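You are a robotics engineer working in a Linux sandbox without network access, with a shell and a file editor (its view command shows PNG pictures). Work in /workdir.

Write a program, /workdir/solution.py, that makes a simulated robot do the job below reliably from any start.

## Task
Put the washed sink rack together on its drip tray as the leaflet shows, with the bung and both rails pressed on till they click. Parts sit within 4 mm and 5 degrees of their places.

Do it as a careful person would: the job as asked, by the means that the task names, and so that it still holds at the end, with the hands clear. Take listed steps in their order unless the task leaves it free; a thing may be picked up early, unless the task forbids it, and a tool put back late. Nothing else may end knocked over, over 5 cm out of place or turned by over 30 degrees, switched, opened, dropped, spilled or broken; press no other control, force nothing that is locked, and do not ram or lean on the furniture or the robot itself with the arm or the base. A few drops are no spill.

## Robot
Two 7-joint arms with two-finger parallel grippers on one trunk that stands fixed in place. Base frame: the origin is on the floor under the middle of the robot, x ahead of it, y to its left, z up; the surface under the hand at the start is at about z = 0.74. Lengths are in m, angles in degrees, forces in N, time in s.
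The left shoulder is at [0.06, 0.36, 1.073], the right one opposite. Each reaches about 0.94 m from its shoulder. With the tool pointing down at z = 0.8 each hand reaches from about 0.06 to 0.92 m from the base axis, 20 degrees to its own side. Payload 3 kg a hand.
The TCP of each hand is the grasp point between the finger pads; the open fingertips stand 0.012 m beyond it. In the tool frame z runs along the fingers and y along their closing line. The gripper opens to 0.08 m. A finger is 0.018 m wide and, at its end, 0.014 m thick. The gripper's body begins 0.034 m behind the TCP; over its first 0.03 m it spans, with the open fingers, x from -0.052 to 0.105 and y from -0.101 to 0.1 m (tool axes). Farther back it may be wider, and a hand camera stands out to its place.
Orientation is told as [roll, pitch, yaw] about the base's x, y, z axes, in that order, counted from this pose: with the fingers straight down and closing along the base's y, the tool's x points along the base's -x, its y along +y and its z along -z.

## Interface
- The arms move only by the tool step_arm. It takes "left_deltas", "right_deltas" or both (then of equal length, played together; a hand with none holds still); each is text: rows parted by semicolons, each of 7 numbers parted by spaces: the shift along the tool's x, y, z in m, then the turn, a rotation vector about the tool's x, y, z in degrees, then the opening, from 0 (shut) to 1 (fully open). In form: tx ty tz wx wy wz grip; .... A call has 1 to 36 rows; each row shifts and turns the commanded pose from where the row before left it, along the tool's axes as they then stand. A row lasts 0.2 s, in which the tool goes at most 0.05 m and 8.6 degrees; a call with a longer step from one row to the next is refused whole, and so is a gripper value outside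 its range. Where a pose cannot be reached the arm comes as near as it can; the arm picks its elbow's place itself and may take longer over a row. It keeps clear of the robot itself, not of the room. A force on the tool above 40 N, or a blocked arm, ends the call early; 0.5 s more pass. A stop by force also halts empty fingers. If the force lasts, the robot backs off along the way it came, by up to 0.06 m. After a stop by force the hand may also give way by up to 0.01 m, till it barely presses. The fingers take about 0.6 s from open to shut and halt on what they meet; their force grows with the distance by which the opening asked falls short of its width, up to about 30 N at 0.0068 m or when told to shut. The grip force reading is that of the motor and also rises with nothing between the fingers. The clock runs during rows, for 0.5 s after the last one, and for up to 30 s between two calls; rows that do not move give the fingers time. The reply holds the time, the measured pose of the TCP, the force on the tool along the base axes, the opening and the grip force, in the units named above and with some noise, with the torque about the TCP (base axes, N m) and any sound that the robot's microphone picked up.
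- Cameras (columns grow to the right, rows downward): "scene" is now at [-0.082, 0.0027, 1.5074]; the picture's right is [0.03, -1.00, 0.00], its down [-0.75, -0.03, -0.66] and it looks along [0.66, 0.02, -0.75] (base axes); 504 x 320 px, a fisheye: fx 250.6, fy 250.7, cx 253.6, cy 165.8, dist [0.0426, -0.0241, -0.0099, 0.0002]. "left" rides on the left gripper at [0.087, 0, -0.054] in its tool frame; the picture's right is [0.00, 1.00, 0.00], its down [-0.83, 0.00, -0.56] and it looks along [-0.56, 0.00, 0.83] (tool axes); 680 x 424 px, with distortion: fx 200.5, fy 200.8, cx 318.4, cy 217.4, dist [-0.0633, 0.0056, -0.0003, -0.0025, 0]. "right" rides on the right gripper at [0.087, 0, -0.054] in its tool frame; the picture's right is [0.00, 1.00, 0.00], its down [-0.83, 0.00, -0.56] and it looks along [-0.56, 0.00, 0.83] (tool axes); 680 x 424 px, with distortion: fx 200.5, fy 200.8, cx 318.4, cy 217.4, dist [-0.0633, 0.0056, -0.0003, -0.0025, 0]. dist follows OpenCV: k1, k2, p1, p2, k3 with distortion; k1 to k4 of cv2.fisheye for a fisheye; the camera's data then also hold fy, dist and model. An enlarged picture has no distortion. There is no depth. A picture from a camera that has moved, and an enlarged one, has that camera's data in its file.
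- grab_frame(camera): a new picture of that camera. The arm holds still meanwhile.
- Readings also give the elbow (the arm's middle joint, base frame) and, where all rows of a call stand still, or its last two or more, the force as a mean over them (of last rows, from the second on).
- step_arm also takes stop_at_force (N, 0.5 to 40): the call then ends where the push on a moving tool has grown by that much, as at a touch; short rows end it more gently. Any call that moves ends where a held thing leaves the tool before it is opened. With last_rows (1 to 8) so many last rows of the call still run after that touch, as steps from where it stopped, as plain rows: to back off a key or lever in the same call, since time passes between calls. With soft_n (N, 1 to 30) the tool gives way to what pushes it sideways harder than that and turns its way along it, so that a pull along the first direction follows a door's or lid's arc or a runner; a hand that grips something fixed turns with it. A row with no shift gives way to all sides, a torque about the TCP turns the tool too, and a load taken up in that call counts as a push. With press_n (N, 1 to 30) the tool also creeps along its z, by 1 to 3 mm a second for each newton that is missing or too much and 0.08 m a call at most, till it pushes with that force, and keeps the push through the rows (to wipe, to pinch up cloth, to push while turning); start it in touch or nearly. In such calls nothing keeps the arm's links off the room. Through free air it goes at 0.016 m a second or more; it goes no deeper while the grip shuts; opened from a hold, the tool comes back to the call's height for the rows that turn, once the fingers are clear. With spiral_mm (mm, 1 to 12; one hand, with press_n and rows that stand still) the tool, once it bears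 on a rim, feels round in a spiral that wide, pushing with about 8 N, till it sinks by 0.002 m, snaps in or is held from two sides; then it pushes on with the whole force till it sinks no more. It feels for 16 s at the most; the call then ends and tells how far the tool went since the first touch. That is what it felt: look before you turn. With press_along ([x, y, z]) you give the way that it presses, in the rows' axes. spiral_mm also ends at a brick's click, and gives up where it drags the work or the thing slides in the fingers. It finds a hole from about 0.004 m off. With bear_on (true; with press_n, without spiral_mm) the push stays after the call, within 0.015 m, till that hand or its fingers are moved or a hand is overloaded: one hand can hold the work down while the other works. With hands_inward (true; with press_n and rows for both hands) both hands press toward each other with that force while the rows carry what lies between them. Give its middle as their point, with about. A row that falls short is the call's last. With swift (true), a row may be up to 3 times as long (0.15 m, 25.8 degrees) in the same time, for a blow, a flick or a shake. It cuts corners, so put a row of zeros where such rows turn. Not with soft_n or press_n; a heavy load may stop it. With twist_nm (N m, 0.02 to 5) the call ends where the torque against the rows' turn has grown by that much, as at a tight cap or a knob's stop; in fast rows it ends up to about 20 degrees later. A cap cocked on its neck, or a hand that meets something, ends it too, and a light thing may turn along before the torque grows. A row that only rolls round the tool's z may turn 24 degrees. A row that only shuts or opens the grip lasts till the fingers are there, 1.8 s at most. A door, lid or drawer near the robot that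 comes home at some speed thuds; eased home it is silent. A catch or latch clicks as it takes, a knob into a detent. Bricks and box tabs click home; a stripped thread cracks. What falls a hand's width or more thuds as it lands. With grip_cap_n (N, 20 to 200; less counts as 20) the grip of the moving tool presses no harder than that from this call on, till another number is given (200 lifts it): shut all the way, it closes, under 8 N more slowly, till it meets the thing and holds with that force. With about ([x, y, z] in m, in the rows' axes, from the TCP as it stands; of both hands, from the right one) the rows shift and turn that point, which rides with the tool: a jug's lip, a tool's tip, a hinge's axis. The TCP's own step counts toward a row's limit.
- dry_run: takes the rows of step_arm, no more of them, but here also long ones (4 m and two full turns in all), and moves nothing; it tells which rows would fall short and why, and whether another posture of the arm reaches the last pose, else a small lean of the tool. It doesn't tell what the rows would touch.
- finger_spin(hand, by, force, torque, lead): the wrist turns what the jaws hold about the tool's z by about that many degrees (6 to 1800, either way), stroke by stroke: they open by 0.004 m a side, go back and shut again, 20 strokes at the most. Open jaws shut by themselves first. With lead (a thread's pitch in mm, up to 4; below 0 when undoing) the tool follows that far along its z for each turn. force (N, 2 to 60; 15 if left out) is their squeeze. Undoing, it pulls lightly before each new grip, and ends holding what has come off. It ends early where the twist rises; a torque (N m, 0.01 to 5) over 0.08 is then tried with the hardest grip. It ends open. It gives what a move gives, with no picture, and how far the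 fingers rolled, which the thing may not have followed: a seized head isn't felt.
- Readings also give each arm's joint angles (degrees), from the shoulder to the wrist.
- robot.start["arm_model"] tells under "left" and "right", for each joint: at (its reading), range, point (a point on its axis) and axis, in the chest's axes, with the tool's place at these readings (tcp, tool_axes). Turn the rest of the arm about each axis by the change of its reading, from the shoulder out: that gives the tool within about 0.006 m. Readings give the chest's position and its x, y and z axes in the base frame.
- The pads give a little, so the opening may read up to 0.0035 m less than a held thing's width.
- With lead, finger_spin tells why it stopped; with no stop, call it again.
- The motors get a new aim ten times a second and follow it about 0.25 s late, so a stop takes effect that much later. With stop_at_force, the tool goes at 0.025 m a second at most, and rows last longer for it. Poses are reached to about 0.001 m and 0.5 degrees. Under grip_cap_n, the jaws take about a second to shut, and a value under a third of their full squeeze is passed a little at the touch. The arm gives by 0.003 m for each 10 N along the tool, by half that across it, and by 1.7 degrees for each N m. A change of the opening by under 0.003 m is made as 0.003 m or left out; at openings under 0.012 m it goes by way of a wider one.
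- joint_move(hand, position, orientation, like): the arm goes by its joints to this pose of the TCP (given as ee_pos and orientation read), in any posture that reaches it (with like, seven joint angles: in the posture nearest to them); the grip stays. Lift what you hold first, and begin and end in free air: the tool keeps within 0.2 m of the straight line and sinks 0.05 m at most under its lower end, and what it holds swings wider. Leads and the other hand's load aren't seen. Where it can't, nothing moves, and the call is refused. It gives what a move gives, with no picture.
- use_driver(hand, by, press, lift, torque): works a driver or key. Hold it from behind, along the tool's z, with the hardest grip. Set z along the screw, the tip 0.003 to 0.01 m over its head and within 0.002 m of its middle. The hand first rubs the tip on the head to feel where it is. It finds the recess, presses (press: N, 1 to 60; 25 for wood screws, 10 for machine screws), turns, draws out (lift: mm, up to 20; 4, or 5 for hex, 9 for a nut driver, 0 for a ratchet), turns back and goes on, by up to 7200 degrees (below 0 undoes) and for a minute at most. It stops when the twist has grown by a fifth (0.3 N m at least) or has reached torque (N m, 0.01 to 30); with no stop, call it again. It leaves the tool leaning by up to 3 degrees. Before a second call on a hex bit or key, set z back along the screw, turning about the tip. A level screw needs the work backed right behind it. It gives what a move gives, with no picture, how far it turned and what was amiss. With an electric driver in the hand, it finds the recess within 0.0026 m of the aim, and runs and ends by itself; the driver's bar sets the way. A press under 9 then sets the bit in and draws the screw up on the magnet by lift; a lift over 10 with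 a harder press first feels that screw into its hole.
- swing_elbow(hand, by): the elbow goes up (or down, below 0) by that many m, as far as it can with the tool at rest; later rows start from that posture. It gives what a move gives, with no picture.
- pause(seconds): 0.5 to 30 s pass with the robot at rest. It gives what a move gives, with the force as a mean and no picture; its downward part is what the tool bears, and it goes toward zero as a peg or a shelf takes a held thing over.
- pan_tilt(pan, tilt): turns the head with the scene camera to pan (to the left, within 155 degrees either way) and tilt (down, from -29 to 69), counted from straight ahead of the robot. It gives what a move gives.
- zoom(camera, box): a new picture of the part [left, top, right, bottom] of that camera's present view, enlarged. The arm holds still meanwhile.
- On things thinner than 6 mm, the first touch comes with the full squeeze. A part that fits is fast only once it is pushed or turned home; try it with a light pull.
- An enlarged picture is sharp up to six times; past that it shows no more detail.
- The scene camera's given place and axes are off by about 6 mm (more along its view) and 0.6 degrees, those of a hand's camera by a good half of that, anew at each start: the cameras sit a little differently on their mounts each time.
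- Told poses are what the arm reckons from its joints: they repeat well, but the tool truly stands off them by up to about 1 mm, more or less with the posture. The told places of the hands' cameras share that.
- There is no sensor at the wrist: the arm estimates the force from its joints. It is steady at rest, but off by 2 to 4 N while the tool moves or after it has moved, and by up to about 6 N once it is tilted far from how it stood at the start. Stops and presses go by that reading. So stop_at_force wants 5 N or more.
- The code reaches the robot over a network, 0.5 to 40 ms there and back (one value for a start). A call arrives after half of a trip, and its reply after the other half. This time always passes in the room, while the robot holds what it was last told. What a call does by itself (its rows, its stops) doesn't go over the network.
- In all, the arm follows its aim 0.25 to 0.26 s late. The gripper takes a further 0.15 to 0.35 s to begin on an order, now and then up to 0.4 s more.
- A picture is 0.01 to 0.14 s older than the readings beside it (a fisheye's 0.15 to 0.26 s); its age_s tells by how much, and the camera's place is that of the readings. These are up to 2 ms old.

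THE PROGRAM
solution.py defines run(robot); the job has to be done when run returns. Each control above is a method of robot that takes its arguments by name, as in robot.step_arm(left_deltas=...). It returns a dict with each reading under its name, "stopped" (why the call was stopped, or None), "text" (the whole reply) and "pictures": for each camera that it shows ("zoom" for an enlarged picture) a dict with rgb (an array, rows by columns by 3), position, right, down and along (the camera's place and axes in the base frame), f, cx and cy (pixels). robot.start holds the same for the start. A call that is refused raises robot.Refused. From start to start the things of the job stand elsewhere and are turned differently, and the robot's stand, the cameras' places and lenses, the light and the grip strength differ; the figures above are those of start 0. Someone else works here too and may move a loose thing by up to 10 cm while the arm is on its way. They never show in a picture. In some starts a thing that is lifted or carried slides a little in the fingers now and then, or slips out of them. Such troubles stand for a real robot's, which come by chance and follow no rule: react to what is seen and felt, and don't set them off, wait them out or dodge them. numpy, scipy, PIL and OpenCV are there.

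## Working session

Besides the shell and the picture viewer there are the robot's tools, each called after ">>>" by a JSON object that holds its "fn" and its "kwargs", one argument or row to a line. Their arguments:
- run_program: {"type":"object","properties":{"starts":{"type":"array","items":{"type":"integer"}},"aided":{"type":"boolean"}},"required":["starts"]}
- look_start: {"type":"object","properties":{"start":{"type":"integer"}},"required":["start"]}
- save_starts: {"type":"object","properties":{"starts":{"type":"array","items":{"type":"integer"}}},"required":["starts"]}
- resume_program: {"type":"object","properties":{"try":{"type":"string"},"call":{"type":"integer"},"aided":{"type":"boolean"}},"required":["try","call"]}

Start 0 reads:
t: 0.0
left_ee_pos: [0.5408, 0.2942, 1.0675]
left_orientation: [0.0, 0.0, 0.0]
left_force: [0.0, 0.0, 0.0]
left_moment: [0.0, 0.0, 0.0]
left_opening: 0.0801
left_grip_force: 0.1
left_joint angles: [4.0, -10.3, 3.7, 130.8, 0.8, 59.5, 7.2]
left_elbow: [0.084, 0.3531, 1.399]
right_ee_pos: [0.5026, -0.1387, 1.0767]
right_orientation: [0.0, 0.0, 0.0]
right_force: [0.0, 0.0, 0.0]
right_moment: [0.0, 0.0, 0.0]
right_opening: 0.0801
right_grip_force: 0.0
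right_joint angles: [20.7, -9.2, 5.6, 128.2, 1.0, 60.9, 25.8]
right_elbow: [0.0861, -0.342, 1.398]
chest position: [0.0002, 0.0, 1.0731]
chest axes: [[1.0, 0.0, 0.0], [0.0, 1.0, 0.0], [0.0, 0.0, 1.0]]
head pan, tilt: [1.9, 48.8]
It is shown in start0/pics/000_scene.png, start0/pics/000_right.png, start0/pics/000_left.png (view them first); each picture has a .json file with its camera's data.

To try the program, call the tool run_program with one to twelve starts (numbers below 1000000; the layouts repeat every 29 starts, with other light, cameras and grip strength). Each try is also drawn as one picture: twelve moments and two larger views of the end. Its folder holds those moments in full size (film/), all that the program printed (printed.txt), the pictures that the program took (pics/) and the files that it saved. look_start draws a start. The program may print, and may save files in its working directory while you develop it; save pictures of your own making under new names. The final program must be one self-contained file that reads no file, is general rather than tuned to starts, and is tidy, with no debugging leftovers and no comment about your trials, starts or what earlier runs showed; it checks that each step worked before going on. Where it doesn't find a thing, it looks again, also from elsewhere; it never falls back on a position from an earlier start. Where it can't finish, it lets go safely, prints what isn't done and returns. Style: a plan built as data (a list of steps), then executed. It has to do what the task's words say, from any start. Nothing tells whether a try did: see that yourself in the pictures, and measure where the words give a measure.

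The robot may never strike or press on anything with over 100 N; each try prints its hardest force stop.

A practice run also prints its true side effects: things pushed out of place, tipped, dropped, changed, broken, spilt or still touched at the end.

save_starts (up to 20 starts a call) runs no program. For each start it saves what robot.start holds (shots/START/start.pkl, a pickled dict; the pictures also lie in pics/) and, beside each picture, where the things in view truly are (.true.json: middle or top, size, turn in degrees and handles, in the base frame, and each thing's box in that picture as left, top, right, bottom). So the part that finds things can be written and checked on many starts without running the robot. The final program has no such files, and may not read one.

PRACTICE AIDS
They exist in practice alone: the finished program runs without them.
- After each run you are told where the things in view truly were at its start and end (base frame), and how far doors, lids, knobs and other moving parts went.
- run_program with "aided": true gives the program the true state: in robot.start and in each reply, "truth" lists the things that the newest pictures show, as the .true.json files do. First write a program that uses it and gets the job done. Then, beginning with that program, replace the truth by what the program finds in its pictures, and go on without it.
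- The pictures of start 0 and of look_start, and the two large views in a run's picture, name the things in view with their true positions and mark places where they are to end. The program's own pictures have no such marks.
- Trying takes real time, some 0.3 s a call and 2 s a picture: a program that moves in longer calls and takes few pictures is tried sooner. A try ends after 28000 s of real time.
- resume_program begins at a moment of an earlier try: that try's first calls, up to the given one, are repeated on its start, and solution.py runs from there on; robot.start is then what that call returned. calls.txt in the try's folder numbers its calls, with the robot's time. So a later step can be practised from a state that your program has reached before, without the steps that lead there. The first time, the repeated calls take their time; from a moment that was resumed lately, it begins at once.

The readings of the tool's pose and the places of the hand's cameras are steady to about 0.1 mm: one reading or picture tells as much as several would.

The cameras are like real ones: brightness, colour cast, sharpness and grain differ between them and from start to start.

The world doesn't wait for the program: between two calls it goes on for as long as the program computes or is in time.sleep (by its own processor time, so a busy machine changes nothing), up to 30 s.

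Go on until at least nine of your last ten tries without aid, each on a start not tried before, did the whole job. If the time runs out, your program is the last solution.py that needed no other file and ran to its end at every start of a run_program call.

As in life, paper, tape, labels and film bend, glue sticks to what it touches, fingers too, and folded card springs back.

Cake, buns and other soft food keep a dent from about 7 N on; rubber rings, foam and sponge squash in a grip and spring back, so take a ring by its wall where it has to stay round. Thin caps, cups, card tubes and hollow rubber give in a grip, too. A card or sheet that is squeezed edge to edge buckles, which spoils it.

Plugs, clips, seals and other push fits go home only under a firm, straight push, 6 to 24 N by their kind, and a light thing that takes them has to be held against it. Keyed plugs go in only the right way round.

```bash
cd /workdir; ls -laR . | head -50; cat start0/pics/*.json; nproc; free -g; python3 -c "import numpy, scipy, cv2, PIL; print(numpy.__version__, scipy.__version__, cv2.__version__, PIL.__version__)"; python3 --version
```

```text
.:
total 16
drwxr-xr-x  4 agent agent 4096 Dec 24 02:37 .
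drwxr-xr-x 22 root  root  4096 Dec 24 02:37 ..
drwxr-xr-x  2 agent agent 4096 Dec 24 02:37 pics
drwxr-xr-x  3 agent agent 4096 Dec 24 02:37 start0

./pics:
total 8
drwxr-xr-x 2 agent agent 4096 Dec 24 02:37 .
drwxr-xr-x 4 agent agent 4096 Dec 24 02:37 ..

./start0:
total 12
drwxr-xr-x 3 agent agent 4096 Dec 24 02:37 .
drwxr-xr-x 4 agent agent 4096 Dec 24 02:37 ..
drwxr-xr-x 2 agent agent 4096 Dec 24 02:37 pics

./start0/pics:
total 1092
drwxr-xr-x 2 agent agent   4096 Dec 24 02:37 .
drwxr-xr-x 3 agent agent   4096 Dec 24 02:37 ..
-rw-r--r-- 1 agent agent    277 Jan  1  1970 000_left.json
-rw-r--r-- 1 agent agent 437067 Jan  1  1970 000_left.png
-rw-r--r-- 1 agent agent    277 Jan  1  1970 000_right.json
-rw-r--r-- 1 agent agent 426924 Jan  1  1970 000_right.png
-rw-r--r-- 1 agent agent    273 Jan  1  1970 000_scene.json
-rw-r--r-- 1 agent agent 227111 Jan  1  1970 000_scene.png
{"position": [0.4537, 0.2932, 1.1201], "right": [0.0006, 1.0, -0.0002], "down": [0.8262, -0.0003, 0.5633], "along": [0.5633, -0.0006, -0.8262], "f": 200.5, "cx": 318.4, "cy": 217.4, "fy": 200.8, "dist": [-0.0633, 0.0056, -0.0003, -0.0025, 0], "model": "radial", "age_s": 0.026}{"position": [0.416, -0.1381, 1.1308], "right": [0.0011, 1.0, -0.0003], "down": [0.8266, -0.0007, 0.5629], "along": [0.5629, -0.0009, -0.8266], "f": 200.5, "cx": 318.4, "cy": 217.4, "fy": 200.8, "dist": [-0.0633, 0.0056, -0.0003, -0.0025, 0], "model": "radial", "age_s": 0.041}{"position": [-0.082, 0.0027, 1.5074], "right": [0.0334, -0.9994, 0.0], "down": [-0.7517, -0.0251, -0.659], "along": [0.6586, 0.022, -0.7521], "f": 250.6, "cx": 253.6, "cy": 165.8, "fy": 250.7, "dist": [0.0426, -0.0241, -0.0099, 0.0002], "model": "fisheye", "age_s": 0.195}2
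               total        used        free      shared  buff/cache   available
Mem:               3           0           3           0           0           3
Swap:              0           0           0
2.3.5 1.16.1 4.12.0 12.3.0
Python 3.13.15
```

View /workdir/start0/pics/000_scene.png

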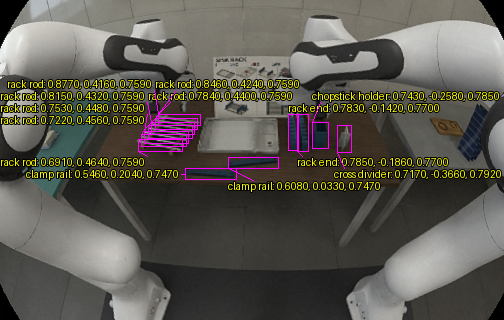

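View /workdir/start0/pics/000_right.png

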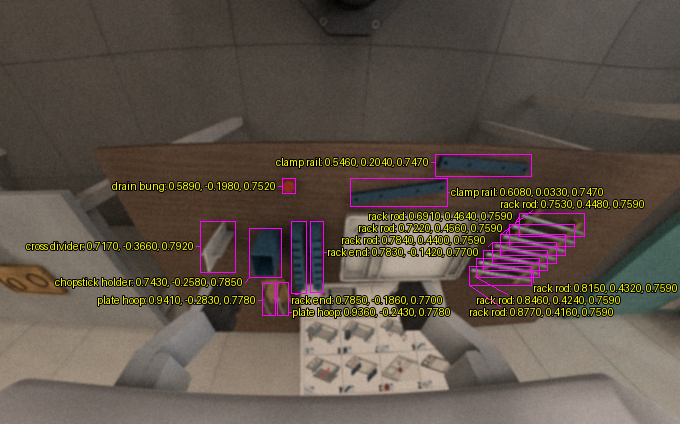

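View /workdir/start0/pics/000_left.png

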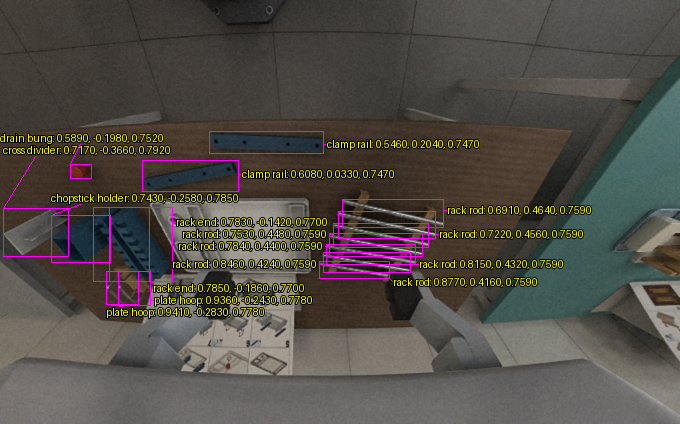

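>>> {"fn": "save_starts", "kwargs": {
  "starts": [0,1,2,3,4,5,6,7,8,9,10,11,12,13,14,15,16,17,18,19]
}}

```text
shots/0: start.pkl, pics/000_scene.true.json, pics/000_right.true.json, pics/000_left.true.json
shots/1: start.pkl, pics/000_scene.true.json, pics/000_right.true.json, pics/000_left.true.json
shots/2: start.pkl, pics/000_scene.true.json, pics/000_right.true.json, pics/000_left.true.json
shots/3: start.pkl, pics/000_scene.true.json, pics/000_right.true.json, pics/000_left.true.json
shots/4: start.pkl, pics/000_scene.true.json, pics/000_right.true.json, pics/000_left.true.json
shots/5: start.pkl, pics/000_scene.true.json, pics/000_right.true.json, pics/000_left.true.json
shots/6: start.pkl, pics/000_scene.true.json, pics/000_right.true.json, pics/000_left.true.json
shots/7: start.pkl, pics/000_scene.true.json, pics/000_right.true.json, pics/000_left.true.json
shots/8: start.pkl, pics/000_scene.true.json, pics/000_right.true.json, pics/000_left.true.json
shots/9: start.pkl, pics/000_scene.true.json, pics/000_right.true.json, pics/000_left.true.json
shots/10: start.pkl, pics/000_scene.true.json, pics/000_right.true.json, pics/000_left.true.json
shots/11: start.pkl, pics/000_scene.true.json, pics/000_right.true.json, pics/000_left.true.json
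shots/12: start.pkl, pics/000_scene.true.json, pics/000_right.true.json, pics/000_left.true.json
shots/13: start.pkl, pics/000_scene.true.json, pics/000_right.true.json, pics/000_left.true.json
shots/14: start.pkl, pics/000_scene.true.json, pics/000_right.true.json, pics/000_left.true.json
shots/15: start.pkl, pics/000_scene.true.json, pics/000_right.true.json, pics/000_left.true.json
shots/16: start.pkl, pics/000_scene.true.json, pics/000_right.true.json, pics/000_left.true.json
shots/17: start.pkl, pics/000_scene.true.json, pics/000_right.true.json, pics/000_left.true.json
shots/18: start.pkl, pics/000_scene.true.json, pics/000_right.true.json, pics/000_left.true.json
shots/19: start.pkl, pics/000_scene.true.json, pics/000_right.true.json, pics/000_left.true.json
```

>>> {"fn": "look_start", "kwargs": {
  "start": 1
}}

```text
t: 0.0
left_ee_pos: [0.5307, 0.3103, 1.0345]
left_orientation: [0.0, 0.0, -0.1]
left_force: [0.0, 0.0, 0.0]
left_moment: [0.0, 0.0, 0.0]
left_opening: 0.0799
left_grip_force: 0.2
left_joint angles: [1.4, -10.3, 4.5, 135.9, 1.0, 54.3, 5.2]
left_elbow: [0.085, 0.353, 1.399]
right_ee_pos: [0.5396, -0.1946, 0.9777]
right_orientation: [0.0, 0.0, 0.0]
right_force: [0.0, 0.0, 0.0]
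right_moment: [0.0, 0.0, 0.0]
right_opening: 0.0799
right_grip_force: 0.0
right_joint angles: [14.7, 0.3, 4.4, 133.1, 0.0, 46.6, 19.1]
right_elbow: [0.1391, -0.3331, 1.3891]
chest position: [-0.0, -0.0001, 1.0731]
chest axes: [[1.0, -0.0004, 0.0], [0.0004, 1.0, 0.0], [0.0, 0.0, 1.0]]
head pan, tilt: [-15.1, 43.6]
pictures: runs/002_start1/pics/000_scene.png, runs/002_start1/pics/000_right.png, runs/002_start1/pics/000_left.png
```

```bash
cd /workdir; ls -R shots/0 runs; for c in scene right left; do echo; echo $c; cat shots/0/pics/000_$c.true.json; done; python3 -c "
import pickle
d=pickle.load(open('shots/0/start.pkl','rb'))
for k,v in d.items():
    if k=='pictures':
        for c,p in v.items(): print(c,{a:(b if a!='rgb' else b.shape) for a,b in p.items()})
    else: print(k,repr(v))
"
```

```text
runs:
002_start1

runs/002_start1:
pics

runs/002_start1/pics:
000_left.json
000_left.png
000_right.json
000_right.png
000_scene.json
000_scene.png

shots/0:
pics
start.pkl

shots/0/pics:
000_left.json
000_left.png
000_left.true.json
000_right.json
000_right.png
000_right.true.json
000_scene.json
000_scene.png
000_scene.true.json

scene
{"time_s": 0.0, "things": [{"name": "rack end", "centre": [0.783, -0.142, 0.77], "size": [0.024, 0.196, 0.06], "yaw": -88.0, "tilt": 0, "foot_top_z": [0.74, 0.8], "box": [288, 114, 298, 150]}, {"name": "rack end", "centre": [0.785, -0.186, 0.77], "size": [0.024, 0.196, 0.06], "yaw": 90.0, "tilt": 0, "foot_top_z": [0.74, 0.8], "box": [297, 114, 308, 151]}, {"name": "rack rod", "centre": [0.691, 0.464, 0.759], "size": [0.01, 0.01, 0.242], "yaw": 166.0, "tilt": 90, "foot_top_z": [0.754, 0.764], "box": [138, 139, 182, 151]}, {"name": "rack rod", "centre": [0.722, 0.456, 0.759], "size": [0.01, 0.01, 0.242], "yaw": 166.0, "tilt": 90, "foot_top_z":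 [0.754, 0.764], "box": [141, 134, 186, 146]}, {"name": "rack rod", "centre": [0.753, 0.448, 0.759], "size": [0.01, 0.01, 0.242], "yaw": 166.0, "tilt": 90, "foot_top_z": [0.754, 0.764], "box": [144, 131, 188, 143]}, {"name": "rack rod", "centre": [0.784, 0.44, 0.759], "size": [0.01, 0.01, 0.242], "yaw": 166.0, "tilt": 90, "foot_top_z": [0.754, 0.764], "box": [148, 125, 192, 138]}, {"name": "rack rod", "centre": [0.815, 0.432, 0.759], "size": [0.01, 0.01, 0.242], "yaw": 166.0, "tilt": 90, "foot_top_z": [0.754, 0.764], "box": [151, 122, 194, 134]}, {"name": "rack rod", "centre": [0.846, 0.424, 0.759], "size": [0.01, 0.01, 0.242], "yaw": 166.0, "tilt": 90, "foot_top_z": [0.754, 0.764], "box": [155, 118, 197, 129]}, {"name": "rack rod", "centre": [0.877, 0.416, 0.759], "size": [0.01, 0.01, 0.242], "yaw": 166.0, "tilt": 90, "foot_top_z": [0.754, 0.764], "box": [158, 114, 200, 125]}, {"name": "plate hoop", "centre": [0.936, -0.243, 0.778], "size": [0.006, 0.084, 0.068], "yaw": -83.0, "tilt": 0, "foot_top_z": [0.744, 0.812]}, {"name": "plate hoop", "centre": [0.941, -0.283, 0.778], "size": [0.006, 0.084, 0.068], "yaw": -83.0, "tilt": 0, "foot_top_z": [0.744, 0.812]}, {"name": "chopstick holder", "centre": [0.743, -0.258, 0.785], "size": [0.05, 0.07, 0.09], "yaw": -93.0, "tilt": 0, "foot_top_z": [0.74, 0.83], "box": [312, 122, 328, 148]}, {"name": "cross divider", "centre": [0.717, -0.366, 0.792], "size": [0.042, 0.062, 0.105], "yaw": -99.0, "tilt": 0, "foot_top_z": [0.74, 0.845], "box": [337, 125, 351, 152]}, {"name": "drain bung", "centre": [0.589, -0.198, 0.752], "size": [0.026, 0.026, 0.025], "yaw": -76.0, "tilt": 0, "foot_top_z": [0.74, 0.765]}, {"name": "clamp rail", "centre": [0.546, 0.204, 0.747], "size": [0.024, 0.2, 0.014], "yaw": -3.0, "tilt": 0, "foot_top_z": [0.74,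 0.754], "box": [185, 168, 236, 179]}, {"name": "clamp rail", "centre": [0.608, 0.033, 0.747], "size": [0.024, 0.2, 0.014], "yaw": 9.0, "tilt": 0, "foot_top_z": [0.74, 0.754], "box": [228, 157, 278, 168]}]}
right
{"time_s": 0.0, "things": [{"name": "rack end", "centre": [0.783, -0.142, 0.77], "size": [0.024, 0.196, 0.06], "yaw": -88.0, "tilt": 0, "foot_top_z": [0.74, 0.8], "box": [310, 221, 323, 292]}, {"name": "rack end", "centre": [0.785, -0.186, 0.77], "size": [0.024, 0.196, 0.06], "yaw": 90.0, "tilt": 0, "foot_top_z": [0.74, 0.8], "box": [291, 221, 306, 293]}, {"name": "rack rod", "centre": [0.691, 0.464, 0.759], "size": [0.01, 0.01, 0.242], "yaw": 166.0, "tilt": 90, "foot_top_z": [0.754, 0.764], "box": [519, 213, 584, 236]}, {"name": "rack rod", "centre": [0.722, 0.456, 0.759], "size": [0.01, 0.01, 0.242], "yaw": 166.0, "tilt": 90, "foot_top_z": [0.754, 0.764], "box": [509, 224, 574, 246]}, {"name": "rack rod", "centre": [0.753, 0.448, 0.759], "size": [0.01, 0.01, 0.242], "yaw": 166.0, "tilt": 90, "foot_top_z": [0.754, 0.764], "box": [500, 234, 565, 255]}, {"name": "rack rod", "centre": [0.784, 0.44, 0.759], "size": [0.01, 0.01, 0.242], "yaw": 166.0, "tilt": 90, "foot_top_z": [0.754, 0.764], "box": [492, 242, 556, 263]}, {"name": "rack rod", "centre": [0.815, 0.432, 0.759], "size": [0.01, 0.01, 0.242], "yaw": 166.0, "tilt": 90, "foot_top_z": [0.754, 0.764], "box": [483, 250, 547, 270]}, {"name": "rack rod", "centre": [0.846, 0.424, 0.759], "size": [0.01, 0.01, 0.242], "yaw": 166.0, "tilt": 90, "foot_top_z": [0.754, 0.764], "box": [476, 258, 539, 277]}, {"name": "rack rod", "centre": [0.877, 0.416, 0.759], "size": [0.01, 0.01, 0.242], "yaw": 166.0, "tilt": 90, "foot_top_z": [0.754, 0.764], "box": [469, 266, 531, 285]}, {"name": "plate hoop", "centre": [0.936, -0.243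, 0.778], "size": [0.006, 0.084, 0.068], "yaw": -83.0, "tilt": 0, "foot_top_z": [0.744, 0.812], "box": [277, 282, 288, 315]}, {"name": "plate hoop", "centre": [0.941, -0.283, 0.778], "size": [0.006, 0.084, 0.068], "yaw": -83.0, "tilt": 0, "foot_top_z": [0.744, 0.812], "box": [262, 283, 275, 315]}, {"name": "chopstick holder", "centre": [0.743, -0.258, 0.785], "size": [0.05, 0.07, 0.09], "yaw": -93.0, "tilt": 0, "foot_top_z": [0.74, 0.83], "box": [249, 228, 281, 277]}, {"name": "cross divider", "centre": [0.717, -0.366, 0.792], "size": [0.042, 0.062, 0.105], "yaw": -99.0, "tilt": 0, "foot_top_z": [0.74, 0.845], "box": [200, 221, 235, 272]}, {"name": "drain bung", "centre": [0.589, -0.198, 0.752], "size": [0.026, 0.026, 0.025], "yaw": -76.0, "tilt": 0, "foot_top_z": [0.74, 0.765], "box": [282, 178, 295, 193]}, {"name": "clamp rail", "centre": [0.546, 0.204, 0.747], "size": [0.024, 0.2, 0.014], "yaw": -3.0, "tilt": 0, "foot_top_z": [0.74, 0.754], "box": [435, 154, 531, 176]}, {"name": "clamp rail", "centre": [0.608, 0.033, 0.747], "size": [0.024, 0.2, 0.014], "yaw": 9.0, "tilt": 0, "foot_top_z": [0.74, 0.754], "box": [350, 178, 447, 206]}]}
left
{"time_s": 0.0, "things": [{"name": "rack end", "centre": [0.783, -0.142, 0.77], "size": [0.024, 0.196, 0.06], "yaw": -88.0, "tilt": 0, "foot_top_z": [0.74, 0.8], "box": [109, 207, 172, 281]}, {"name": "rack end", "centre": [0.785, -0.186, 0.77], "size": [0.024, 0.196, 0.06], "yaw": 90.0, "tilt": 0, "foot_top_z": [0.74, 0.8], "box": [93, 207, 149, 281]}, {"name": "rack rod", "centre": [0.691, 0.464, 0.759], "size": [0.01, 0.01, 0.242], "yaw": 166.0, "tilt": 90, "foot_top_z": [0.754, 0.764], "box": [342, 199, 443, 227]}, {"name": "rack rod", "centre": [0.722, 0.456, 0.759], "size": [0.01, 0.01, 0.242], "yaw": 166.0, "tilt": 90, "foot_top_z":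 [0.754, 0.764], "box": [338, 211, 435, 238]}, {"name": "rack rod", "centre": [0.753, 0.448, 0.759], "size": [0.01, 0.01, 0.242], "yaw": 166.0, "tilt": 90, "foot_top_z": [0.754, 0.764], "box": [333, 223, 428, 247]}, {"name": "rack rod", "centre": [0.784, 0.44, 0.759], "size": [0.01, 0.01, 0.242], "yaw": 166.0, "tilt": 90, "foot_top_z": [0.754, 0.764], "box": [329, 233, 422, 256]}, {"name": "rack rod", "centre": [0.815, 0.432, 0.759], "size": [0.01, 0.01, 0.242], "yaw": 166.0, "tilt": 90, "foot_top_z": [0.754, 0.764], "box": [326, 244, 415, 264]}, {"name": "rack rod", "centre": [0.846, 0.424, 0.759], "size": [0.01, 0.01, 0.242], "yaw": 166.0, "tilt": 90, "foot_top_z": [0.754, 0.764], "box": [323, 252, 410, 272]}, {"name": "rack rod", "centre": [0.877, 0.416, 0.759], "size": [0.01, 0.01, 0.242], "yaw": 166.0, "tilt": 90, "foot_top_z": [0.754, 0.764], "box": [319, 261, 389, 278]}, {"name": "plate hoop", "centre": [0.936, -0.243, 0.778], "size": [0.006, 0.084, 0.068], "yaw": -83.0, "tilt": 0, "foot_top_z": [0.744, 0.812], "box": [118, 271, 150, 305]}, {"name": "plate hoop", "centre": [0.941, -0.283, 0.778], "size": [0.006, 0.084, 0.068], "yaw": -83.0, "tilt": 0, "foot_top_z": [0.744, 0.812], "box": [106, 271, 138, 304]}, {"name": "chopstick holder", "centre": [0.743, -0.258, 0.785], "size": [0.05, 0.07, 0.09], "yaw": -93.0, "tilt": 0, "foot_top_z": [0.74, 0.83], "box": [51, 215, 110, 262]}, {"name": "cross divider", "centre": [0.717, -0.366, 0.792], "size": [0.042, 0.062, 0.105], "yaw": -99.0, "tilt": 0, "foot_top_z": [0.74, 0.845], "box": [3, 208, 68, 256]}, {"name": "drain bung", "centre": [0.589, -0.198, 0.752], "size": [0.026, 0.026, 0.025], "yaw": -76.0, "tilt": 0, "foot_top_z": [0.74, 0.765], "box": [70, 164, 91, 178]}, {"name": "clamp rail", "centre": [0.546, 0.204, 0.747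], "size": [0.024, 0.2, 0.014], "yaw": -3.0, "tilt": 0, "foot_top_z": [0.74, 0.754], "box": [209, 131, 323, 153]}, {"name": "clamp rail", "centre": [0.608, 0.033, 0.747], "size": [0.024, 0.2, 0.014], "yaw": 9.0, "tilt": 0, "foot_top_z": [0.74, 0.754], "box": [142, 160, 238, 191]}]}stopped None
text 't: 0.0\nleft_ee_pos: [0.5408, 0.2942, 1.0675]\nleft_orientation: [0.0, 0.0, 0.0]\nleft_force: [0.0, 0.0, 0.0]\nleft_moment: [0.0, 0.0, 0.0]\nleft_opening: 0.0801\nleft_grip_force: 0.1\nleft_joint angles: [4.0, -10.3, 3.7, 130.8, 0.8, 59.5, 7.2]\nleft_elbow: [0.084, 0.3531, 1.399]\nright_ee_pos: [0.5026, -0.1387, 1.0767]\nright_orientation: [0.0, 0.0, 0.0]\nright_force: [0.0, 0.0, 0.0]\nright_moment: [0.0, 0.0, 0.0]\nright_opening: 0.0801\nright_grip_force: 0.0\nright_joint angles: [20.7, -9.2, 5.6, 128.2, 1.0, 60.9, 25.8]\nright_elbow: [0.0861, -0.342, 1.398]\nchest position: [0.0002, 0.0, 1.0731]\nchest axes: [[1.0, 0.0, 0.0], [0.0, 1.0, 0.0], [0.0, 0.0, 1.0]]\nhead pan, tilt: [1.9, 48.8]'
t 0.0
left_ee_pos [0.5408, 0.2942, 1.0675]
left_orientation [0.0, 0.0, 0.0]
left_force [0.0, 0.0, 0.0]
left_moment [0.0, 0.0, 0.0]
left_opening 0.0801
left_grip_force 0.1
left_joint angles [4.0, -10.3, 3.7, 130.8, 0.8, 59.5, 7.2]
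left_elbow [0.084, 0.3531, 1.399]
right_ee_pos [0.5026, -0.1387, 1.0767]
right_orientation [0.0, 0.0, 0.0]
right_force [0.0, 0.0, 0.0]
right_moment [0.0, 0.0, 0.0]
right_opening 0.0801
right_grip_force 0.0
right_joint angles [20.7, -9.2, 5.6, 128.2, 1.0, 60.9, 25.8]
right_elbow [0.0861, -0.342, 1.398]
chest position [0.0002, 0.0, 1.0731]
chest axes [[1.0, 0.0, 0.0], [0.0, 1.0, 0.0], [0.0, 0.0, 1.0]]
head pan, tilt [1.9, 48.8]
scene {'position': array([-0.082 ,  0.0027,  1.5074]), 'right': array([ 0.0334, -0.9994,  0.    ]), 'down': array([-0.7517, -0.0251, -0.659 ]), 'along': array([ 0.6586,  0.022 , -0.7521]), 'f': 250.6, 'cx': 253.6, 'cy': 165.8, 'fy': 250.7, 'dist': array([ 0.0426, -0.0241, -0.0099,  0.0002]), 'model': 'fisheye', 'age_s': 0.195, 'rgb': (320, 504, 3)}
right {'position': array([ 0.416 , -0.1381,  1.1308]), 'right': array([ 1.1e-03,  1.0e+00, -3.0e-04]), 'down': array([ 8.266e-01, -7.000e-04,  5.629e-01]), 'along': array([ 0.5629, -0.0009, -0.8266]), 'f': 200.5, 'cx': 318.4, 'cy': 217.4, 'fy': 200.8, 'dist': array([-0.0633,  0.0056, -0.0003, -0.0025,  0.    ]), 'model': 'radial', 'age_s': 0.041, 'rgb': (424, 680, 3)}
left {'position': array([0.4537, 0.2932, 1.1201]), 'right': array([ 6.e-04,  1.e+00, -2.e-04]), 'down': array([ 8.262e-01, -3.000e-04,  5.633e-01]), 'along': array([ 5.633e-01, -6.000e-04, -8.262e-01]), 'f': 200.5, 'cx': 318.4, 'cy': 217.4, 'fy': 200.8, 'dist': array([-0.0633,  0.0056, -0.0003, -0.0025,  0.    ]), 'model': 'radial', 'age_s': 0.026, 'rgb': (424, 680, 3)}
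arm_model {'left': {'at': [4.01, -10.31, 3.65, 130.84, 0.76, 59.45, 7.23], 'range': [[-164.0, 164.0], [-99.0, 99.0], [-164.0, 164.0], [6.0, 174.0], [-164.0, 164.0], [-33.0, 179.0], [-209.0, 119.0]], 'point': [[0.06, 0.36, 0.0], [0.06, 0.36, 0.0], [0.0036, 0.364, 0.3109], [0.084, 0.353, 0.3256], [0.4536, 0.3051, 0.2015], [0.4536, 0.3051, 0.2015], [0.5409, 0.2941, 0.0945]], 'axis': [[0.0, 0.0, -1.0], [0.07, 0.9975, 0.0], [0.1785, -0.0125, -0.9839], [0.1323, 0.9911, 0.0114], [-0.8544, 0.1082, 0.5083], [0.1257, 0.9921, 0.0], [0.0, 0.0, 1.0]], 'slides': [False, False, False, False, False, False, False], 'tcp': [0.5409, 0.2941, -0.0055], 'tool_axes': [[-1.0, -0.0003, 0.0], [-0.0003, 1.0, 0.0], [0.0, 0.0, -1.0]]}, 'right': {'at': [20.73, -9.21, 5.64, 128.23, 1.04, 60.94, 25.81], 'range': [[-164.0, 164.0], [-99.0, 99.0], [-164.0, 164.0], [6.0, 174.0], [-164.0, 164.0], [-33.0, 179.0], [-209.0, 119.0]], 'point': [[0.06, -0.36, 0.0], [0.06, -0.36, 0.0], [0.0127, -0.3779, 0.3119], [0.0856, -0.3416, 0.3251], [0.4232, -0.1768, 0.2107], [0.4232, -0.1768, 0.2107], [0.5025, -0.1385, 0.1037]], 'axis': [[0.0, 0.0, 1.0], [-0.354, 0.9353, 0.0], [-0.1498, -0.0567, 0.9871], [-0.443, 0.8964, -0.0157], [0.787, 0.3804, -0.4857], [-0.4351, 0.9004, 0.0001], [-0.0001, 0.0001, -1.0]], 'slides': [False, False, False, False, False, False, False], 'tcp': [0.5025, -0.1385, 0.0037], 'tool_axes': [[-1.0, 0.0002, 0.0001], [0.0002, 1.0, 0.0001], [-0.0001, 0.0001, -1.0]]}}
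```

View /workdir/runs/002_start1/pics/000_scene.png

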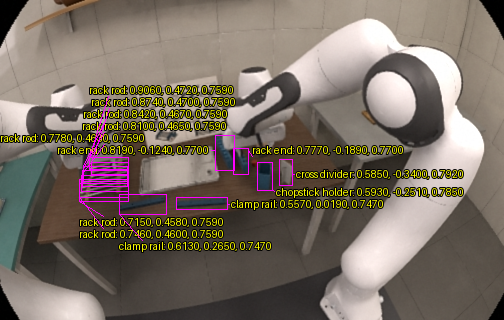

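```bash
cd /workdir; mkdir -p dev; cat > dev/summ.py <<'E'
import json,glob,sys
for s in range(29):
    T={}
    try:
        for c in ('scene','right','left'):
            for t in json.load(open(f'shots/{s}/pics/000_{c}.true.json'))['things']:
                T[(t['name'],tuple(t['centre']))]=t
    except FileNotFoundError: continue
    print('start',s)
    by={}
    for (n,c),t in T.items(): by.setdefault(n,[]).append(t)
    for n,l in sorted(by.items()):
        if n=='rack rod':
            l.sort(key=lambda t:t['centre'][0]); print('  ',n,len(l),l[0]['centre'],l[-1]['centre'],l[0]['yaw'],l[0]['size'])
        else: print('  ',n,[(t['centre'],t['yaw'],t['tilt']) for t in l], l[0]['size'])
E
python3 dev/summ.py
cat > solution.py <<'E'
import numpy as np
from scipy.spatial.transform import Rotation as Rot
R0=np.diag([-1.,1,-1])
def run(robot):
    r=robot.zoom(camera='scene',box=[205,50,305,115])
    print(r['text'])
    r=robot.zoom(camera='right',box=[295,305,455,405])
    print(r['text'])
    r=robot.zoom(camera='right',box=[330,200,480,300])
    r=robot.zoom(camera='right',box=[190,210,340,320])
    r=robot.zoom(camera='left',box=[310,180,460,290])
    print({k:v for k,v in r['pictures']['zoom'].items() if k!='rgb'}, r['pictures']['zoom']['rgb'].shape, r['pictures'].keys())
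E
```

```text
start 0
   chopstick holder [([0.743, -0.258, 0.785], -93.0, 0)] [0.05, 0.07, 0.09]
   clamp rail [([0.546, 0.204, 0.747], -3.0, 0), ([0.608, 0.033, 0.747], 9.0, 0)] [0.024, 0.2, 0.014]
   cross divider [([0.717, -0.366, 0.792], -99.0, 0)] [0.042, 0.062, 0.105]
   drain bung [([0.589, -0.198, 0.752], -76.0, 0)] [0.026, 0.026, 0.025]
   plate hoop [([0.936, -0.243, 0.778], -83.0, 0), ([0.941, -0.283, 0.778], -83.0, 0)] [0.006, 0.084, 0.068]
   rack end [([0.783, -0.142, 0.77], -88.0, 0), ([0.785, -0.186, 0.77], 90.0, 0)] [0.024, 0.196, 0.06]
   rack rod 7 [0.691, 0.464, 0.759] [0.877, 0.416, 0.759] 166.0 [0.01, 0.01, 0.242]
start 1
   chopstick holder [([0.593, -0.251, 0.785], -113.0, 0)] [0.05, 0.07, 0.09]
   clamp rail [([0.613, 0.265, 0.747], 0.0, 0), ([0.557, 0.019, 0.747], -10.0, 0)] [0.024, 0.2, 0.014]
   cross divider [([0.585, -0.34, 0.792], -66.0, 0)] [0.042, 0.062, 0.105]
   drain bung [([0.711, -0.242, 0.752], -98.0, 0)] [0.026, 0.026, 0.025]
   plate hoop [([0.841, -0.303, 0.778], -87.0, 0), ([0.843, -0.343, 0.778], -87.0, 0)] [0.006, 0.084, 0.068]
   rack end [([0.819, -0.124, 0.77], -83.0, 0), ([0.777, -0.189, 0.77], 94.0, 0)] [0.024, 0.196, 0.06]
   rack rod 7 [0.715, 0.458, 0.759] [0.906, 0.472, 0.759] -176.0 [0.01, 0.01, 0.242]
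start 2
   chopstick holder [([0.699, -0.202, 0.785], -96.0, 0)] [0.05, 0.07, 0.09]
   clamp rail [([0.6, 0.2, 0.747], -4.0, 0), ([0.598, -0.044, 0.747], 14.0, 0)] [0.024, 0.2, 0.014]
   cross divider [([0.575, -0.262, 0.792], -68.0, 0)] [0.042, 0.062, 0.105]
   drain bung [([0.562, -0.188, 0.752], -115.0, 0)] [0.026, 0.026, 0.025]
   plate hoop [([0.841, -0.287, 0.778], -71.0, 0), ([0.854, -0.325, 0.778], -71.0, 0)] [0.006, 0.084, 0.068]
   rack end [([0.776, -0.121, 0.77], -98.0, 0), ([0.858, -0.207, 0.77], 86.0, 0)] [0.024, 0.196, 0.06]
   rack rod 7 [0.693, 0.475, 0.759] [0.882, 0.439, 0.759] 169.0 [0.01, 0.01, 0.242]
start 3
   chopstick holder [([0.822, -0.263, 0.785], -96.0, 0)] [0.05, 0.07, 0.09]
   clamp rail [([0.586, 0.214, 0.747], 2.0, 0), ([0.607, -0.002, 0.747], -15.0, 0)] [0.024, 0.2, 0.014]
   cross divider [([0.645, -0.33, 0.792], -94.0, 0)] [0.042, 0.062, 0.105]
   drain bung [([0.548, -0.169, 0.752], -116.0, 0)] [0.026, 0.026, 0.025]
   plate hoop [([0.93, -0.276, 0.778], -90.0, 0), ([0.931, -0.316, 0.778], -90.0, 0)] [0.006, 0.084, 0.068]
   rack end [([0.763, -0.118, 0.77], -80.0, 0), ([0.773, -0.19, 0.77], 93.0, 0)] [0.024, 0.196, 0.06]
   rack rod 7 [0.686, 0.433, 0.759] [0.877, 0.413, 0.759] 174.0 [0.01, 0.01, 0.242]
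start 4
   chopstick holder [([0.594, -0.269, 0.785], -116.0, 0)] [0.05, 0.07, 0.09]
   clamp rail [([0.561, 0.219, 0.747], 3.0, 0), ([0.575, -0.015, 0.747], 12.0, 0)] [0.024, 0.2, 0.014]
   cross divider [([0.652, -0.363, 0.792], -83.0, 0)] [0.042, 0.062, 0.105]
   drain bung [([0.755, -0.232, 0.752], -56.0, 0)] [0.026, 0.026, 0.025]
   plate hoop [([0.834, -0.296, 0.778], -92.0, 0), ([0.833, -0.336, 0.778], -92.0, 0)] [0.006, 0.084, 0.068]
   rack end [([0.841, -0.12, 0.77], -97.0, 0), ([0.796, -0.179, 0.77], 90.0, 0)] [0.024, 0.196, 0.06]
   rack rod 7 [0.705, 0.442, 0.759] [0.895, 0.474, 0.759] -170.0 [0.01, 0.01, 0.242]
start 5
   chopstick holder [([0.647, -0.266, 0.785], -91.0, 0)] [0.05, 0.07, 0.09]
   clamp rail [([0.541, 0.132, 0.747], 2.0, 0), ([0.6, -0.041, 0.747], 2.0, 0)] [0.024, 0.2, 0.014]
   cross divider [([0.648, -0.361, 0.792], -73.0, 0)] [0.042, 0.062, 0.105]
   drain bung [([0.613, -0.189, 0.752], -98.0, 0)] [0.026, 0.026, 0.025]
   plate hoop [([0.828, -0.284, 0.778], -110.0, 0), ([0.815, -0.321, 0.778], -110.0, 0)] [0.006, 0.084, 0.068]
   rack end [([0.8, -0.13, 0.77], -100.0, 0), ([0.783, -0.192, 0.77], 87.0, 0)] [0.024, 0.196, 0.06]
   rack rod 7 [0.709, 0.51, 0.759] [0.889, 0.444, 0.759] 160.0 [0.01, 0.01, 0.242]
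start 6
   chopstick holder [([0.696, -0.262, 0.785], -100.0, 0)] [0.05, 0.07, 0.09]
   clamp rail [([0.586, 0.258, 0.747], -13.0, 0), ([0.579, 0.037, 0.747], 1.0, 0)] [0.024, 0.2, 0.014]
   cross divider [([0.624, -0.352, 0.792], -109.0, 0)] [0.042, 0.062, 0.105]
   drain bung [([0.605, -0.185, 0.752], -95.0, 0)] [0.026, 0.026, 0.025]
   plate hoop [([0.859, -0.292, 0.778], -114.0, 0), ([0.843, -0.329, 0.778], -114.0, 0)] [0.006, 0.084, 0.068]
   rack end [([0.746, -0.122, 0.77], -95.0, 0), ([0.814, -0.193, 0.77], 93.0, 0)] [0.024, 0.196, 0.06]
   rack rod 7 [0.714, 0.443, 0.759] [0.905, 0.426, 0.759] 175.0 [0.01, 0.01, 0.242]
start 7
   chopstick holder [([0.729, -0.259, 0.785], -87.0, 0)] [0.05, 0.07, 0.09]
   clamp rail [([0.587, 0.231, 0.747], 16.0, 0), ([0.581, -0.019, 0.747], -15.0, 0)] [0.024, 0.2, 0.014]
   cross divider [([0.608, -0.303, 0.792], -108.0, 0)] [0.042, 0.062, 0.105]
   drain bung [([0.647, -0.229, 0.752], -69.0, 0)] [0.026, 0.026, 0.025]
   plate hoop [([0.86, -0.298, 0.778], -103.0, 0), ([0.851, -0.337, 0.778], -103.0, 0)] [0.006, 0.084, 0.068]
   rack end [([0.751, -0.122, 0.77], -95.0, 0), ([0.793, -0.185, 0.77], 96.0, 0)] [0.024, 0.196, 0.06]
   rack rod 7 [0.693, 0.48, 0.759] [0.885, 0.476, 0.759] 179.0 [0.01, 0.01, 0.242]
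start 8
   chopstick holder [([0.608, -0.246, 0.785], -106.0, 0)] [0.05, 0.07, 0.09]
   clamp rail [([0.592, 0.201, 0.747], 1.0, 0), ([0.606, -0.041, 0.747], -6.0, 0)] [0.024, 0.2, 0.014]
   cross divider [([0.61, -0.331, 0.792], -74.0, 0)] [0.042, 0.062, 0.105]
   drain bung [([0.696, -0.243, 0.752], -102.0, 0)] [0.026, 0.026, 0.025]
   plate hoop [([0.833, -0.271, 0.778], -112.0, 0), ([0.818, -0.308, 0.778], -112.0, 0)] [0.006, 0.084, 0.068]
   rack end [([0.796, -0.135, 0.77], -92.0, 0), ([0.793, -0.199, 0.77], 90.0, 0)] [0.024, 0.196, 0.06]
   rack rod 7 [0.734, 0.446, 0.759] [0.926, 0.451, 0.759] -178.0 [0.01, 0.01, 0.242]
start 9
   chopstick holder [([0.709, -0.258, 0.785], -102.0, 0)] [0.05, 0.07, 0.09]
   clamp rail [([0.604, 0.269, 0.747], 15.0, 0), ([0.599, -0.018, 0.747], 9.0, 0)] [0.024, 0.2, 0.014]
   cross divider [([0.594, -0.246, 0.792], -119.0, 0)] [0.042, 0.062, 0.105]
   drain bung [([0.665, -0.133, 0.752], -52.0, 0)] [0.026, 0.026, 0.025]
   plate hoop [([0.839, -0.283, 0.778], -58.0, 0), ([0.86, -0.317, 0.778], -58.0, 0)] [0.006, 0.084, 0.068]
   rack end [([0.81, -0.119, 0.77], -90.0, 0), ([0.8, -0.182, 0.77], 83.0, 0)] [0.024, 0.196, 0.06]
   rack rod 7 [0.691, 0.468, 0.759] [0.883, 0.461, 0.759] 178.0 [0.01, 0.01, 0.242]
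start 10
   chopstick holder [([0.622, -0.239, 0.785], -73.0, 0)] [0.05, 0.07, 0.09]
   clamp rail [([0.563, 0.145, 0.747], -2.0, 0), ([0.615, -0.016, 0.747], 5.0, 0)] [0.024, 0.2, 0.014]
   cross divider [([0.731, -0.344, 0.792], -111.0, 0)] [0.042, 0.062, 0.105]
   drain bung [([0.603, -0.152, 0.752], -111.0, 0)] [0.026, 0.026, 0.025]
   plate hoop [([0.919, -0.274, 0.778], -80.0, 0), ([0.926, -0.313, 0.778], -80.0, 0)] [0.006, 0.084, 0.068]
   rack end [([0.823, -0.115, 0.77], -83.0, 0), ([0.796, -0.186, 0.77], 96.0, 0)] [0.024, 0.196, 0.06]
   rack rod 7 [0.646, 0.486, 0.759] [0.829, 0.428, 0.759] 162.0 [0.01, 0.01, 0.242]
start 11
   chopstick holder [([0.668, -0.262, 0.785], -87.0, 0)] [0.05, 0.07, 0.09]
   clamp rail [([0.582, 0.253, 0.747], -16.0, 0), ([0.595, -0.005, 0.747], -5.0, 0)] [0.024, 0.2, 0.014]
   cross divider [([0.71, -0.333, 0.792], -86.0, 0)] [0.042, 0.062, 0.105]
   drain bung [([0.55, -0.147, 0.752], -97.0, 0)] [0.026, 0.026, 0.025]
   plate hoop [([0.839, -0.293, 0.778], -81.0, 0), ([0.845, -0.333, 0.778], -81.0, 0)] [0.006, 0.084, 0.068]
   rack end [([0.844, -0.145, 0.77], -90.0, 0), ([0.758, -0.198, 0.77], 93.0, 0)] [0.024, 0.196, 0.06]
   rack rod 7 [0.688, 0.475, 0.759] [0.88, 0.464, 0.759] 177.0 [0.01, 0.01, 0.242]
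start 12
   chopstick holder [([0.756, -0.246, 0.785], -83.0, 0)] [0.05, 0.07, 0.09]
   clamp rail [([0.549, 0.179, 0.747], 1.0, 0), ([0.633, 0.098, 0.747], 0.0, 0)] [0.024, 0.2, 0.014]
   cross divider [([0.605, -0.291, 0.792], -49.0, 0)] [0.042, 0.062, 0.105]
   drain bung [([0.633, -0.159, 0.752], -64.0, 0)] [0.026, 0.026, 0.025]
   plate hoop [([0.917, -0.266, 0.778], -104.0, 0), ([0.907, -0.305, 0.778], -104.0, 0)] [0.006, 0.084, 0.068]
   rack end [([0.776, -0.137, 0.77], -92.0, 0), ([0.778, -0.182, 0.77], 89.0, 0)] [0.024, 0.196, 0.06]
   rack rod 7 [0.567, 0.453, 0.759] [0.758, 0.462, 0.759] -177.0 [0.01, 0.01, 0.242]
start 13
   chopstick holder [([0.718, -0.252, 0.785], -98.0, 0)] [0.05, 0.07, 0.09]
   clamp rail [([0.568, 0.225, 0.747], -10.0, 0), ([0.569, 0.003, 0.747], 10.0, 0)] [0.024, 0.2, 0.014]
   cross divider [([0.597, -0.261, 0.792], -78.0, 0)] [0.042, 0.062, 0.105]
   drain bung [([0.585, -0.152, 0.752], -71.0, 0)] [0.026, 0.026, 0.025]
   plate hoop [([0.83, -0.282, 0.778], -70.0, 0), ([0.844, -0.319, 0.778], -70.0, 0)] [0.006, 0.084, 0.068]
   rack end [([0.741, -0.122, 0.77], -87.0, 0), ([0.787, -0.18, 0.77], 97.0, 0)] [0.024, 0.196, 0.06]
   rack rod 7 [0.716, 0.456, 0.759] [0.906, 0.431, 0.759] 172.0 [0.01, 0.01, 0.242]
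start 14
   chopstick holder [([0.79, -0.302, 0.785], -114.0, 0)] [0.05, 0.07, 0.09]
   clamp rail [([0.58, 0.257, 0.747], 7.0, 0), ([0.588, 0.015, 0.747], -8.0, 0)] [0.024, 0.2, 0.014]
   cross divider [([0.653, -0.316, 0.792], -77.0, 0)] [0.042, 0.062, 0.105]
   drain bung [([0.604, -0.116, 0.752], -88.0, 0)] [0.026, 0.026, 0.025]
   plate hoop [([0.93, -0.283, 0.778], -118.0, 0), ([0.911, -0.318, 0.778], -118.0, 0)] [0.006, 0.084, 0.068]
   rack end [([0.796, -0.123, 0.77], -91.0, 0), ([0.802, -0.198, 0.77], 92.0, 0)] [0.024, 0.196, 0.06]
   rack rod 7 [0.683, 0.431, 0.759] [0.875, 0.43, 0.759] 180.0 [0.01, 0.01, 0.242]
start 15
   chopstick holder [([0.661, -0.238, 0.785], -82.0, 0)] [0.05, 0.07, 0.09]
   clamp rail [([0.571, 0.222, 0.747], 10.0, 0), ([0.597, -0.017, 0.747], 22.0, 0)] [0.024, 0.2, 0.014]
   cross divider [([0.705, -0.323, 0.792], -93.0, 0)] [0.042, 0.062, 0.105]
   drain bung [([0.569, -0.186, 0.752], -83.0, 0)] [0.026, 0.026, 0.025]
   plate hoop [([0.881, -0.295, 0.778], -83.0, 0), ([0.886, -0.335, 0.778], -83.0, 0)] [0.006, 0.084, 0.068]
   rack end [([0.78, -0.136, 0.77], -89.0, 0), ([0.827, -0.183, 0.77], 90.0, 0)] [0.024, 0.196, 0.06]
   rack rod 7 [0.702, 0.488, 0.759] [0.883, 0.424, 0.759] 160.0 [0.01, 0.01, 0.242]
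start 16
   chopstick holder [([0.608, -0.248, 0.785], -70.0, 0)] [0.05, 0.07, 0.09]
   clamp rail [([0.571, 0.218, 0.747], -12.0, 0), ([0.583, -0.033, 0.747], 14.0, 0)] [0.024, 0.2, 0.014]
   cross divider [([0.708, -0.355, 0.792], -110.0, 0)] [0.042, 0.062, 0.105]
   drain bung [([0.701, -0.189, 0.752], -88.0, 0)] [0.026, 0.026, 0.025]
   plate hoop [([0.873, -0.285, 0.778], -89.0, 0), ([0.874, -0.325, 0.778], -89.0, 0)] [0.006, 0.084, 0.068]
   rack end [([0.769, -0.109, 0.77], -88.0, 0), ([0.859, -0.192, 0.77], 89.0, 0)] [0.024, 0.196, 0.06]
   rack rod 7 [0.672, 0.428, 0.759] [0.864, 0.421, 0.759] 178.0 [0.01, 0.01, 0.242]
start 17
   chopstick holder [([0.643, -0.259, 0.785], -106.0, 0)] [0.05, 0.07, 0.09]
   clamp rail [([0.613, 0.227, 0.747], 9.0, 0), ([0.606, -0.006, 0.747], -15.0, 0)] [0.024, 0.2, 0.014]
   cross divider [([0.734, -0.286, 0.792], -82.0, 0)] [0.042, 0.062, 0.105]
   drain bung [([0.604, -0.15, 0.752], -98.0, 0)] [0.026, 0.026, 0.025]
   plate hoop [([0.891, -0.284, 0.778], -73.0, 0), ([0.902, -0.323, 0.778], -73.0, 0)] [0.006, 0.084, 0.068]
   rack end [([0.781, -0.128, 0.77], -88.0, 0), ([0.764, -0.178, 0.77], 94.0, 0)] [0.024, 0.196, 0.06]
   rack rod 7 [0.619, 0.476, 0.759] [0.811, 0.474, 0.759] 180.0 [0.01, 0.01, 0.242]
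start 18
   chopstick holder [([0.771, -0.258, 0.785], -77.0, 0)] [0.05, 0.07, 0.09]
   clamp rail [([0.567, 0.219, 0.747], -9.0, 0), ([0.587, -0.045, 0.747], -14.0, 0)] [0.024, 0.2, 0.014]
   cross divider [([0.638, -0.323, 0.792], -86.0, 0)] [0.042, 0.062, 0.105]
   drain bung [([0.574, -0.184, 0.752], -85.0, 0)] [0.026, 0.026, 0.025]
   plate hoop [([0.895, -0.269, 0.778], -84.0, 0), ([0.9, -0.309, 0.778], -84.0, 0)] [0.006, 0.084, 0.068]
   rack end [([0.747, -0.12, 0.77], -84.0, 0), ([0.757, -0.191, 0.77], 93.0, 0)] [0.024, 0.196, 0.06]
   rack rod 7 [0.641, 0.493, 0.759] [0.823, 0.433, 0.759] 162.0 [0.01, 0.01, 0.242]
start 19
   chopstick holder [([0.59, -0.269, 0.785], -110.0, 0)] [0.05, 0.07, 0.09]
   clamp rail [([0.603, 0.205, 0.747], -16.0, 0), ([0.572, -0.041, 0.747], 12.0, 0)] [0.024, 0.2, 0.014]
   cross divider [([0.734, -0.294, 0.792], -101.0, 0)] [0.042, 0.062, 0.105]
   drain bung [([0.582, -0.191, 0.752], -71.0, 0)] [0.026, 0.026, 0.025]
   plate hoop [([0.858, -0.256, 0.778], -111.0, 0), ([0.844, -0.293, 0.778], -111.0, 0)] [0.006, 0.084, 0.068]
   rack end [([0.763, -0.141, 0.77], -86.0, 0), ([0.785, -0.186, 0.77], 90.0, 0)] [0.024, 0.196, 0.06]
   rack rod 7 [0.718, 0.445, 0.759] [0.908, 0.474, 0.759] -171.0 [0.01, 0.01, 0.242]
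```

>>> {"fn": "run_program", "kwargs": {
  "starts": [0]
}}

```text
start 0: the program ran to its end; ended at 0 s after 5 calls; force stops 0; side effects: none; picture: runs/003_start0/film.png
truly, at the start (base frame, m): rack end middle [0.783, -0.142, 0.77], turned -88.0 degrees; rack end middle [0.785, -0.186, 0.77], turned 90.0 degrees; rack rod middle [0.691, 0.464, 0.759], turned 166.0 degrees; rack rod middle [0.722, 0.456, 0.759], turned 166.0 degrees; rack rod middle [0.753, 0.448, 0.759], turned 166.0 degrees; rack rod middle [0.784, 0.44, 0.759], turned 166.0 degrees; rack rod middle [0.815, 0.432, 0.759], turned 166.0 degrees; rack rod middle [0.846, 0.424, 0.759], turned 166.0 degrees; rack rod middle [0.877, 0.416, 0.759], turned 166.0 degrees; plate hoop middle [0.936, -0.243, 0.778], turned -83.0 degrees; plate hoop middle [0.941, -0.283, 0.778], turned -83.0 degrees; chopstick holder middle [0.743, -0.258, 0.785], turned -93.0 degrees; cross divider middle [0.717, -0.366, 0.792], turned -99.0 degrees; drain bung middle [0.589, -0.198, 0.752], turned -76.0 degrees; clamp rail middle [0.546, 0.204, 0.747], turned -3.0 degrees; clamp rail middle [0.608, 0.033, 0.747], turned 9.0 degrees
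truly, at the end (base frame, m): rack end middle [0.783, -0.142, 0.77], turned -88.0 degrees; rack end middle [0.785, -0.186, 0.77], turned 90.0 degrees; rack rod middle [0.691, 0.464, 0.759], turned 166.0 degrees; rack rod middle [0.722, 0.456, 0.759], turned 166.0 degrees; rack rod middle [0.753, 0.448, 0.759], turned 166.0 degrees; rack rod middle [0.784, 0.44, 0.759], turned 166.0 degrees; rack rod middle [0.815, 0.432, 0.759], turned 166.0 degrees; rack rod middle [0.846, 0.424, 0.759], turned 166.0 degrees; rack rod middle [0.877, 0.416, 0.759], turned 166.0 degrees; plate hoop middle [0.936, -0.243, 0.778], turned -83.0 degrees; plate hoop middle [0.941, -0.283, 0.778], turned -83.0 degrees; chopstick holder middle [0.743, -0.258, 0.785], turned -93.0 degrees; cross divider middle [0.717, -0.366, 0.792], turned -99.0 degrees; drain bung middle [0.589, -0.198, 0.752], turned -76.0 degrees; clamp rail middle [0.546, 0.204, 0.747], turned -3.0 degrees; clamp rail middle [0.608, 0.033, 0.747], turned 9.0 degrees
4.66 times; it has an f, cx and cy of its own
3.59 times; it has an f, cx and cy of its own
{'position': array([0.4536, 0.2931, 1.1201]), 'right': array([ 1.e-03,  1.e+00, -3.e-04]), 'down': array([ 8.262e-01, -6.000e-04,  5.634e-01]), 'along': array([ 0.5634, -0.0009, -0.8262]), 'f': 739.5, 'cx': 81.1, 'cy': 143.0, 'age_s': 0.037} (423, 680, 3) dict_keys(['zoom'])
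```

```bash
cd /workdir; ls -R runs/003_start0; cat runs/003_start0/calls.txt
```

```text
runs/003_start0:
calls.txt
film
film.png
pics
printed.txt
solution.py

runs/003_start0/film:
00_0s.png
01_0s.png
02_0s.png
03_0s.png
04_0s.png
05_0s.png
06_0s.png
07_0s.png
08_0s.png
09_0s.png
10_0s.png
11_0s.png

runs/003_start0/pics:
000_left.json
000_left.png
000_right.json
000_right.png
000_scene.json
000_scene.png
001_zoom.json
001_zoom.png
002_zoom.json
002_zoom.png
003_zoom.json
003_zoom.png
004_zoom.json
004_zoom.png
005_zoom.json
005_zoom.png
1 0.1 s zoom
2 0.1 s zoom
3 0.1 s zoom
4 0.2 s zoom
5 0.2 s zoom
```

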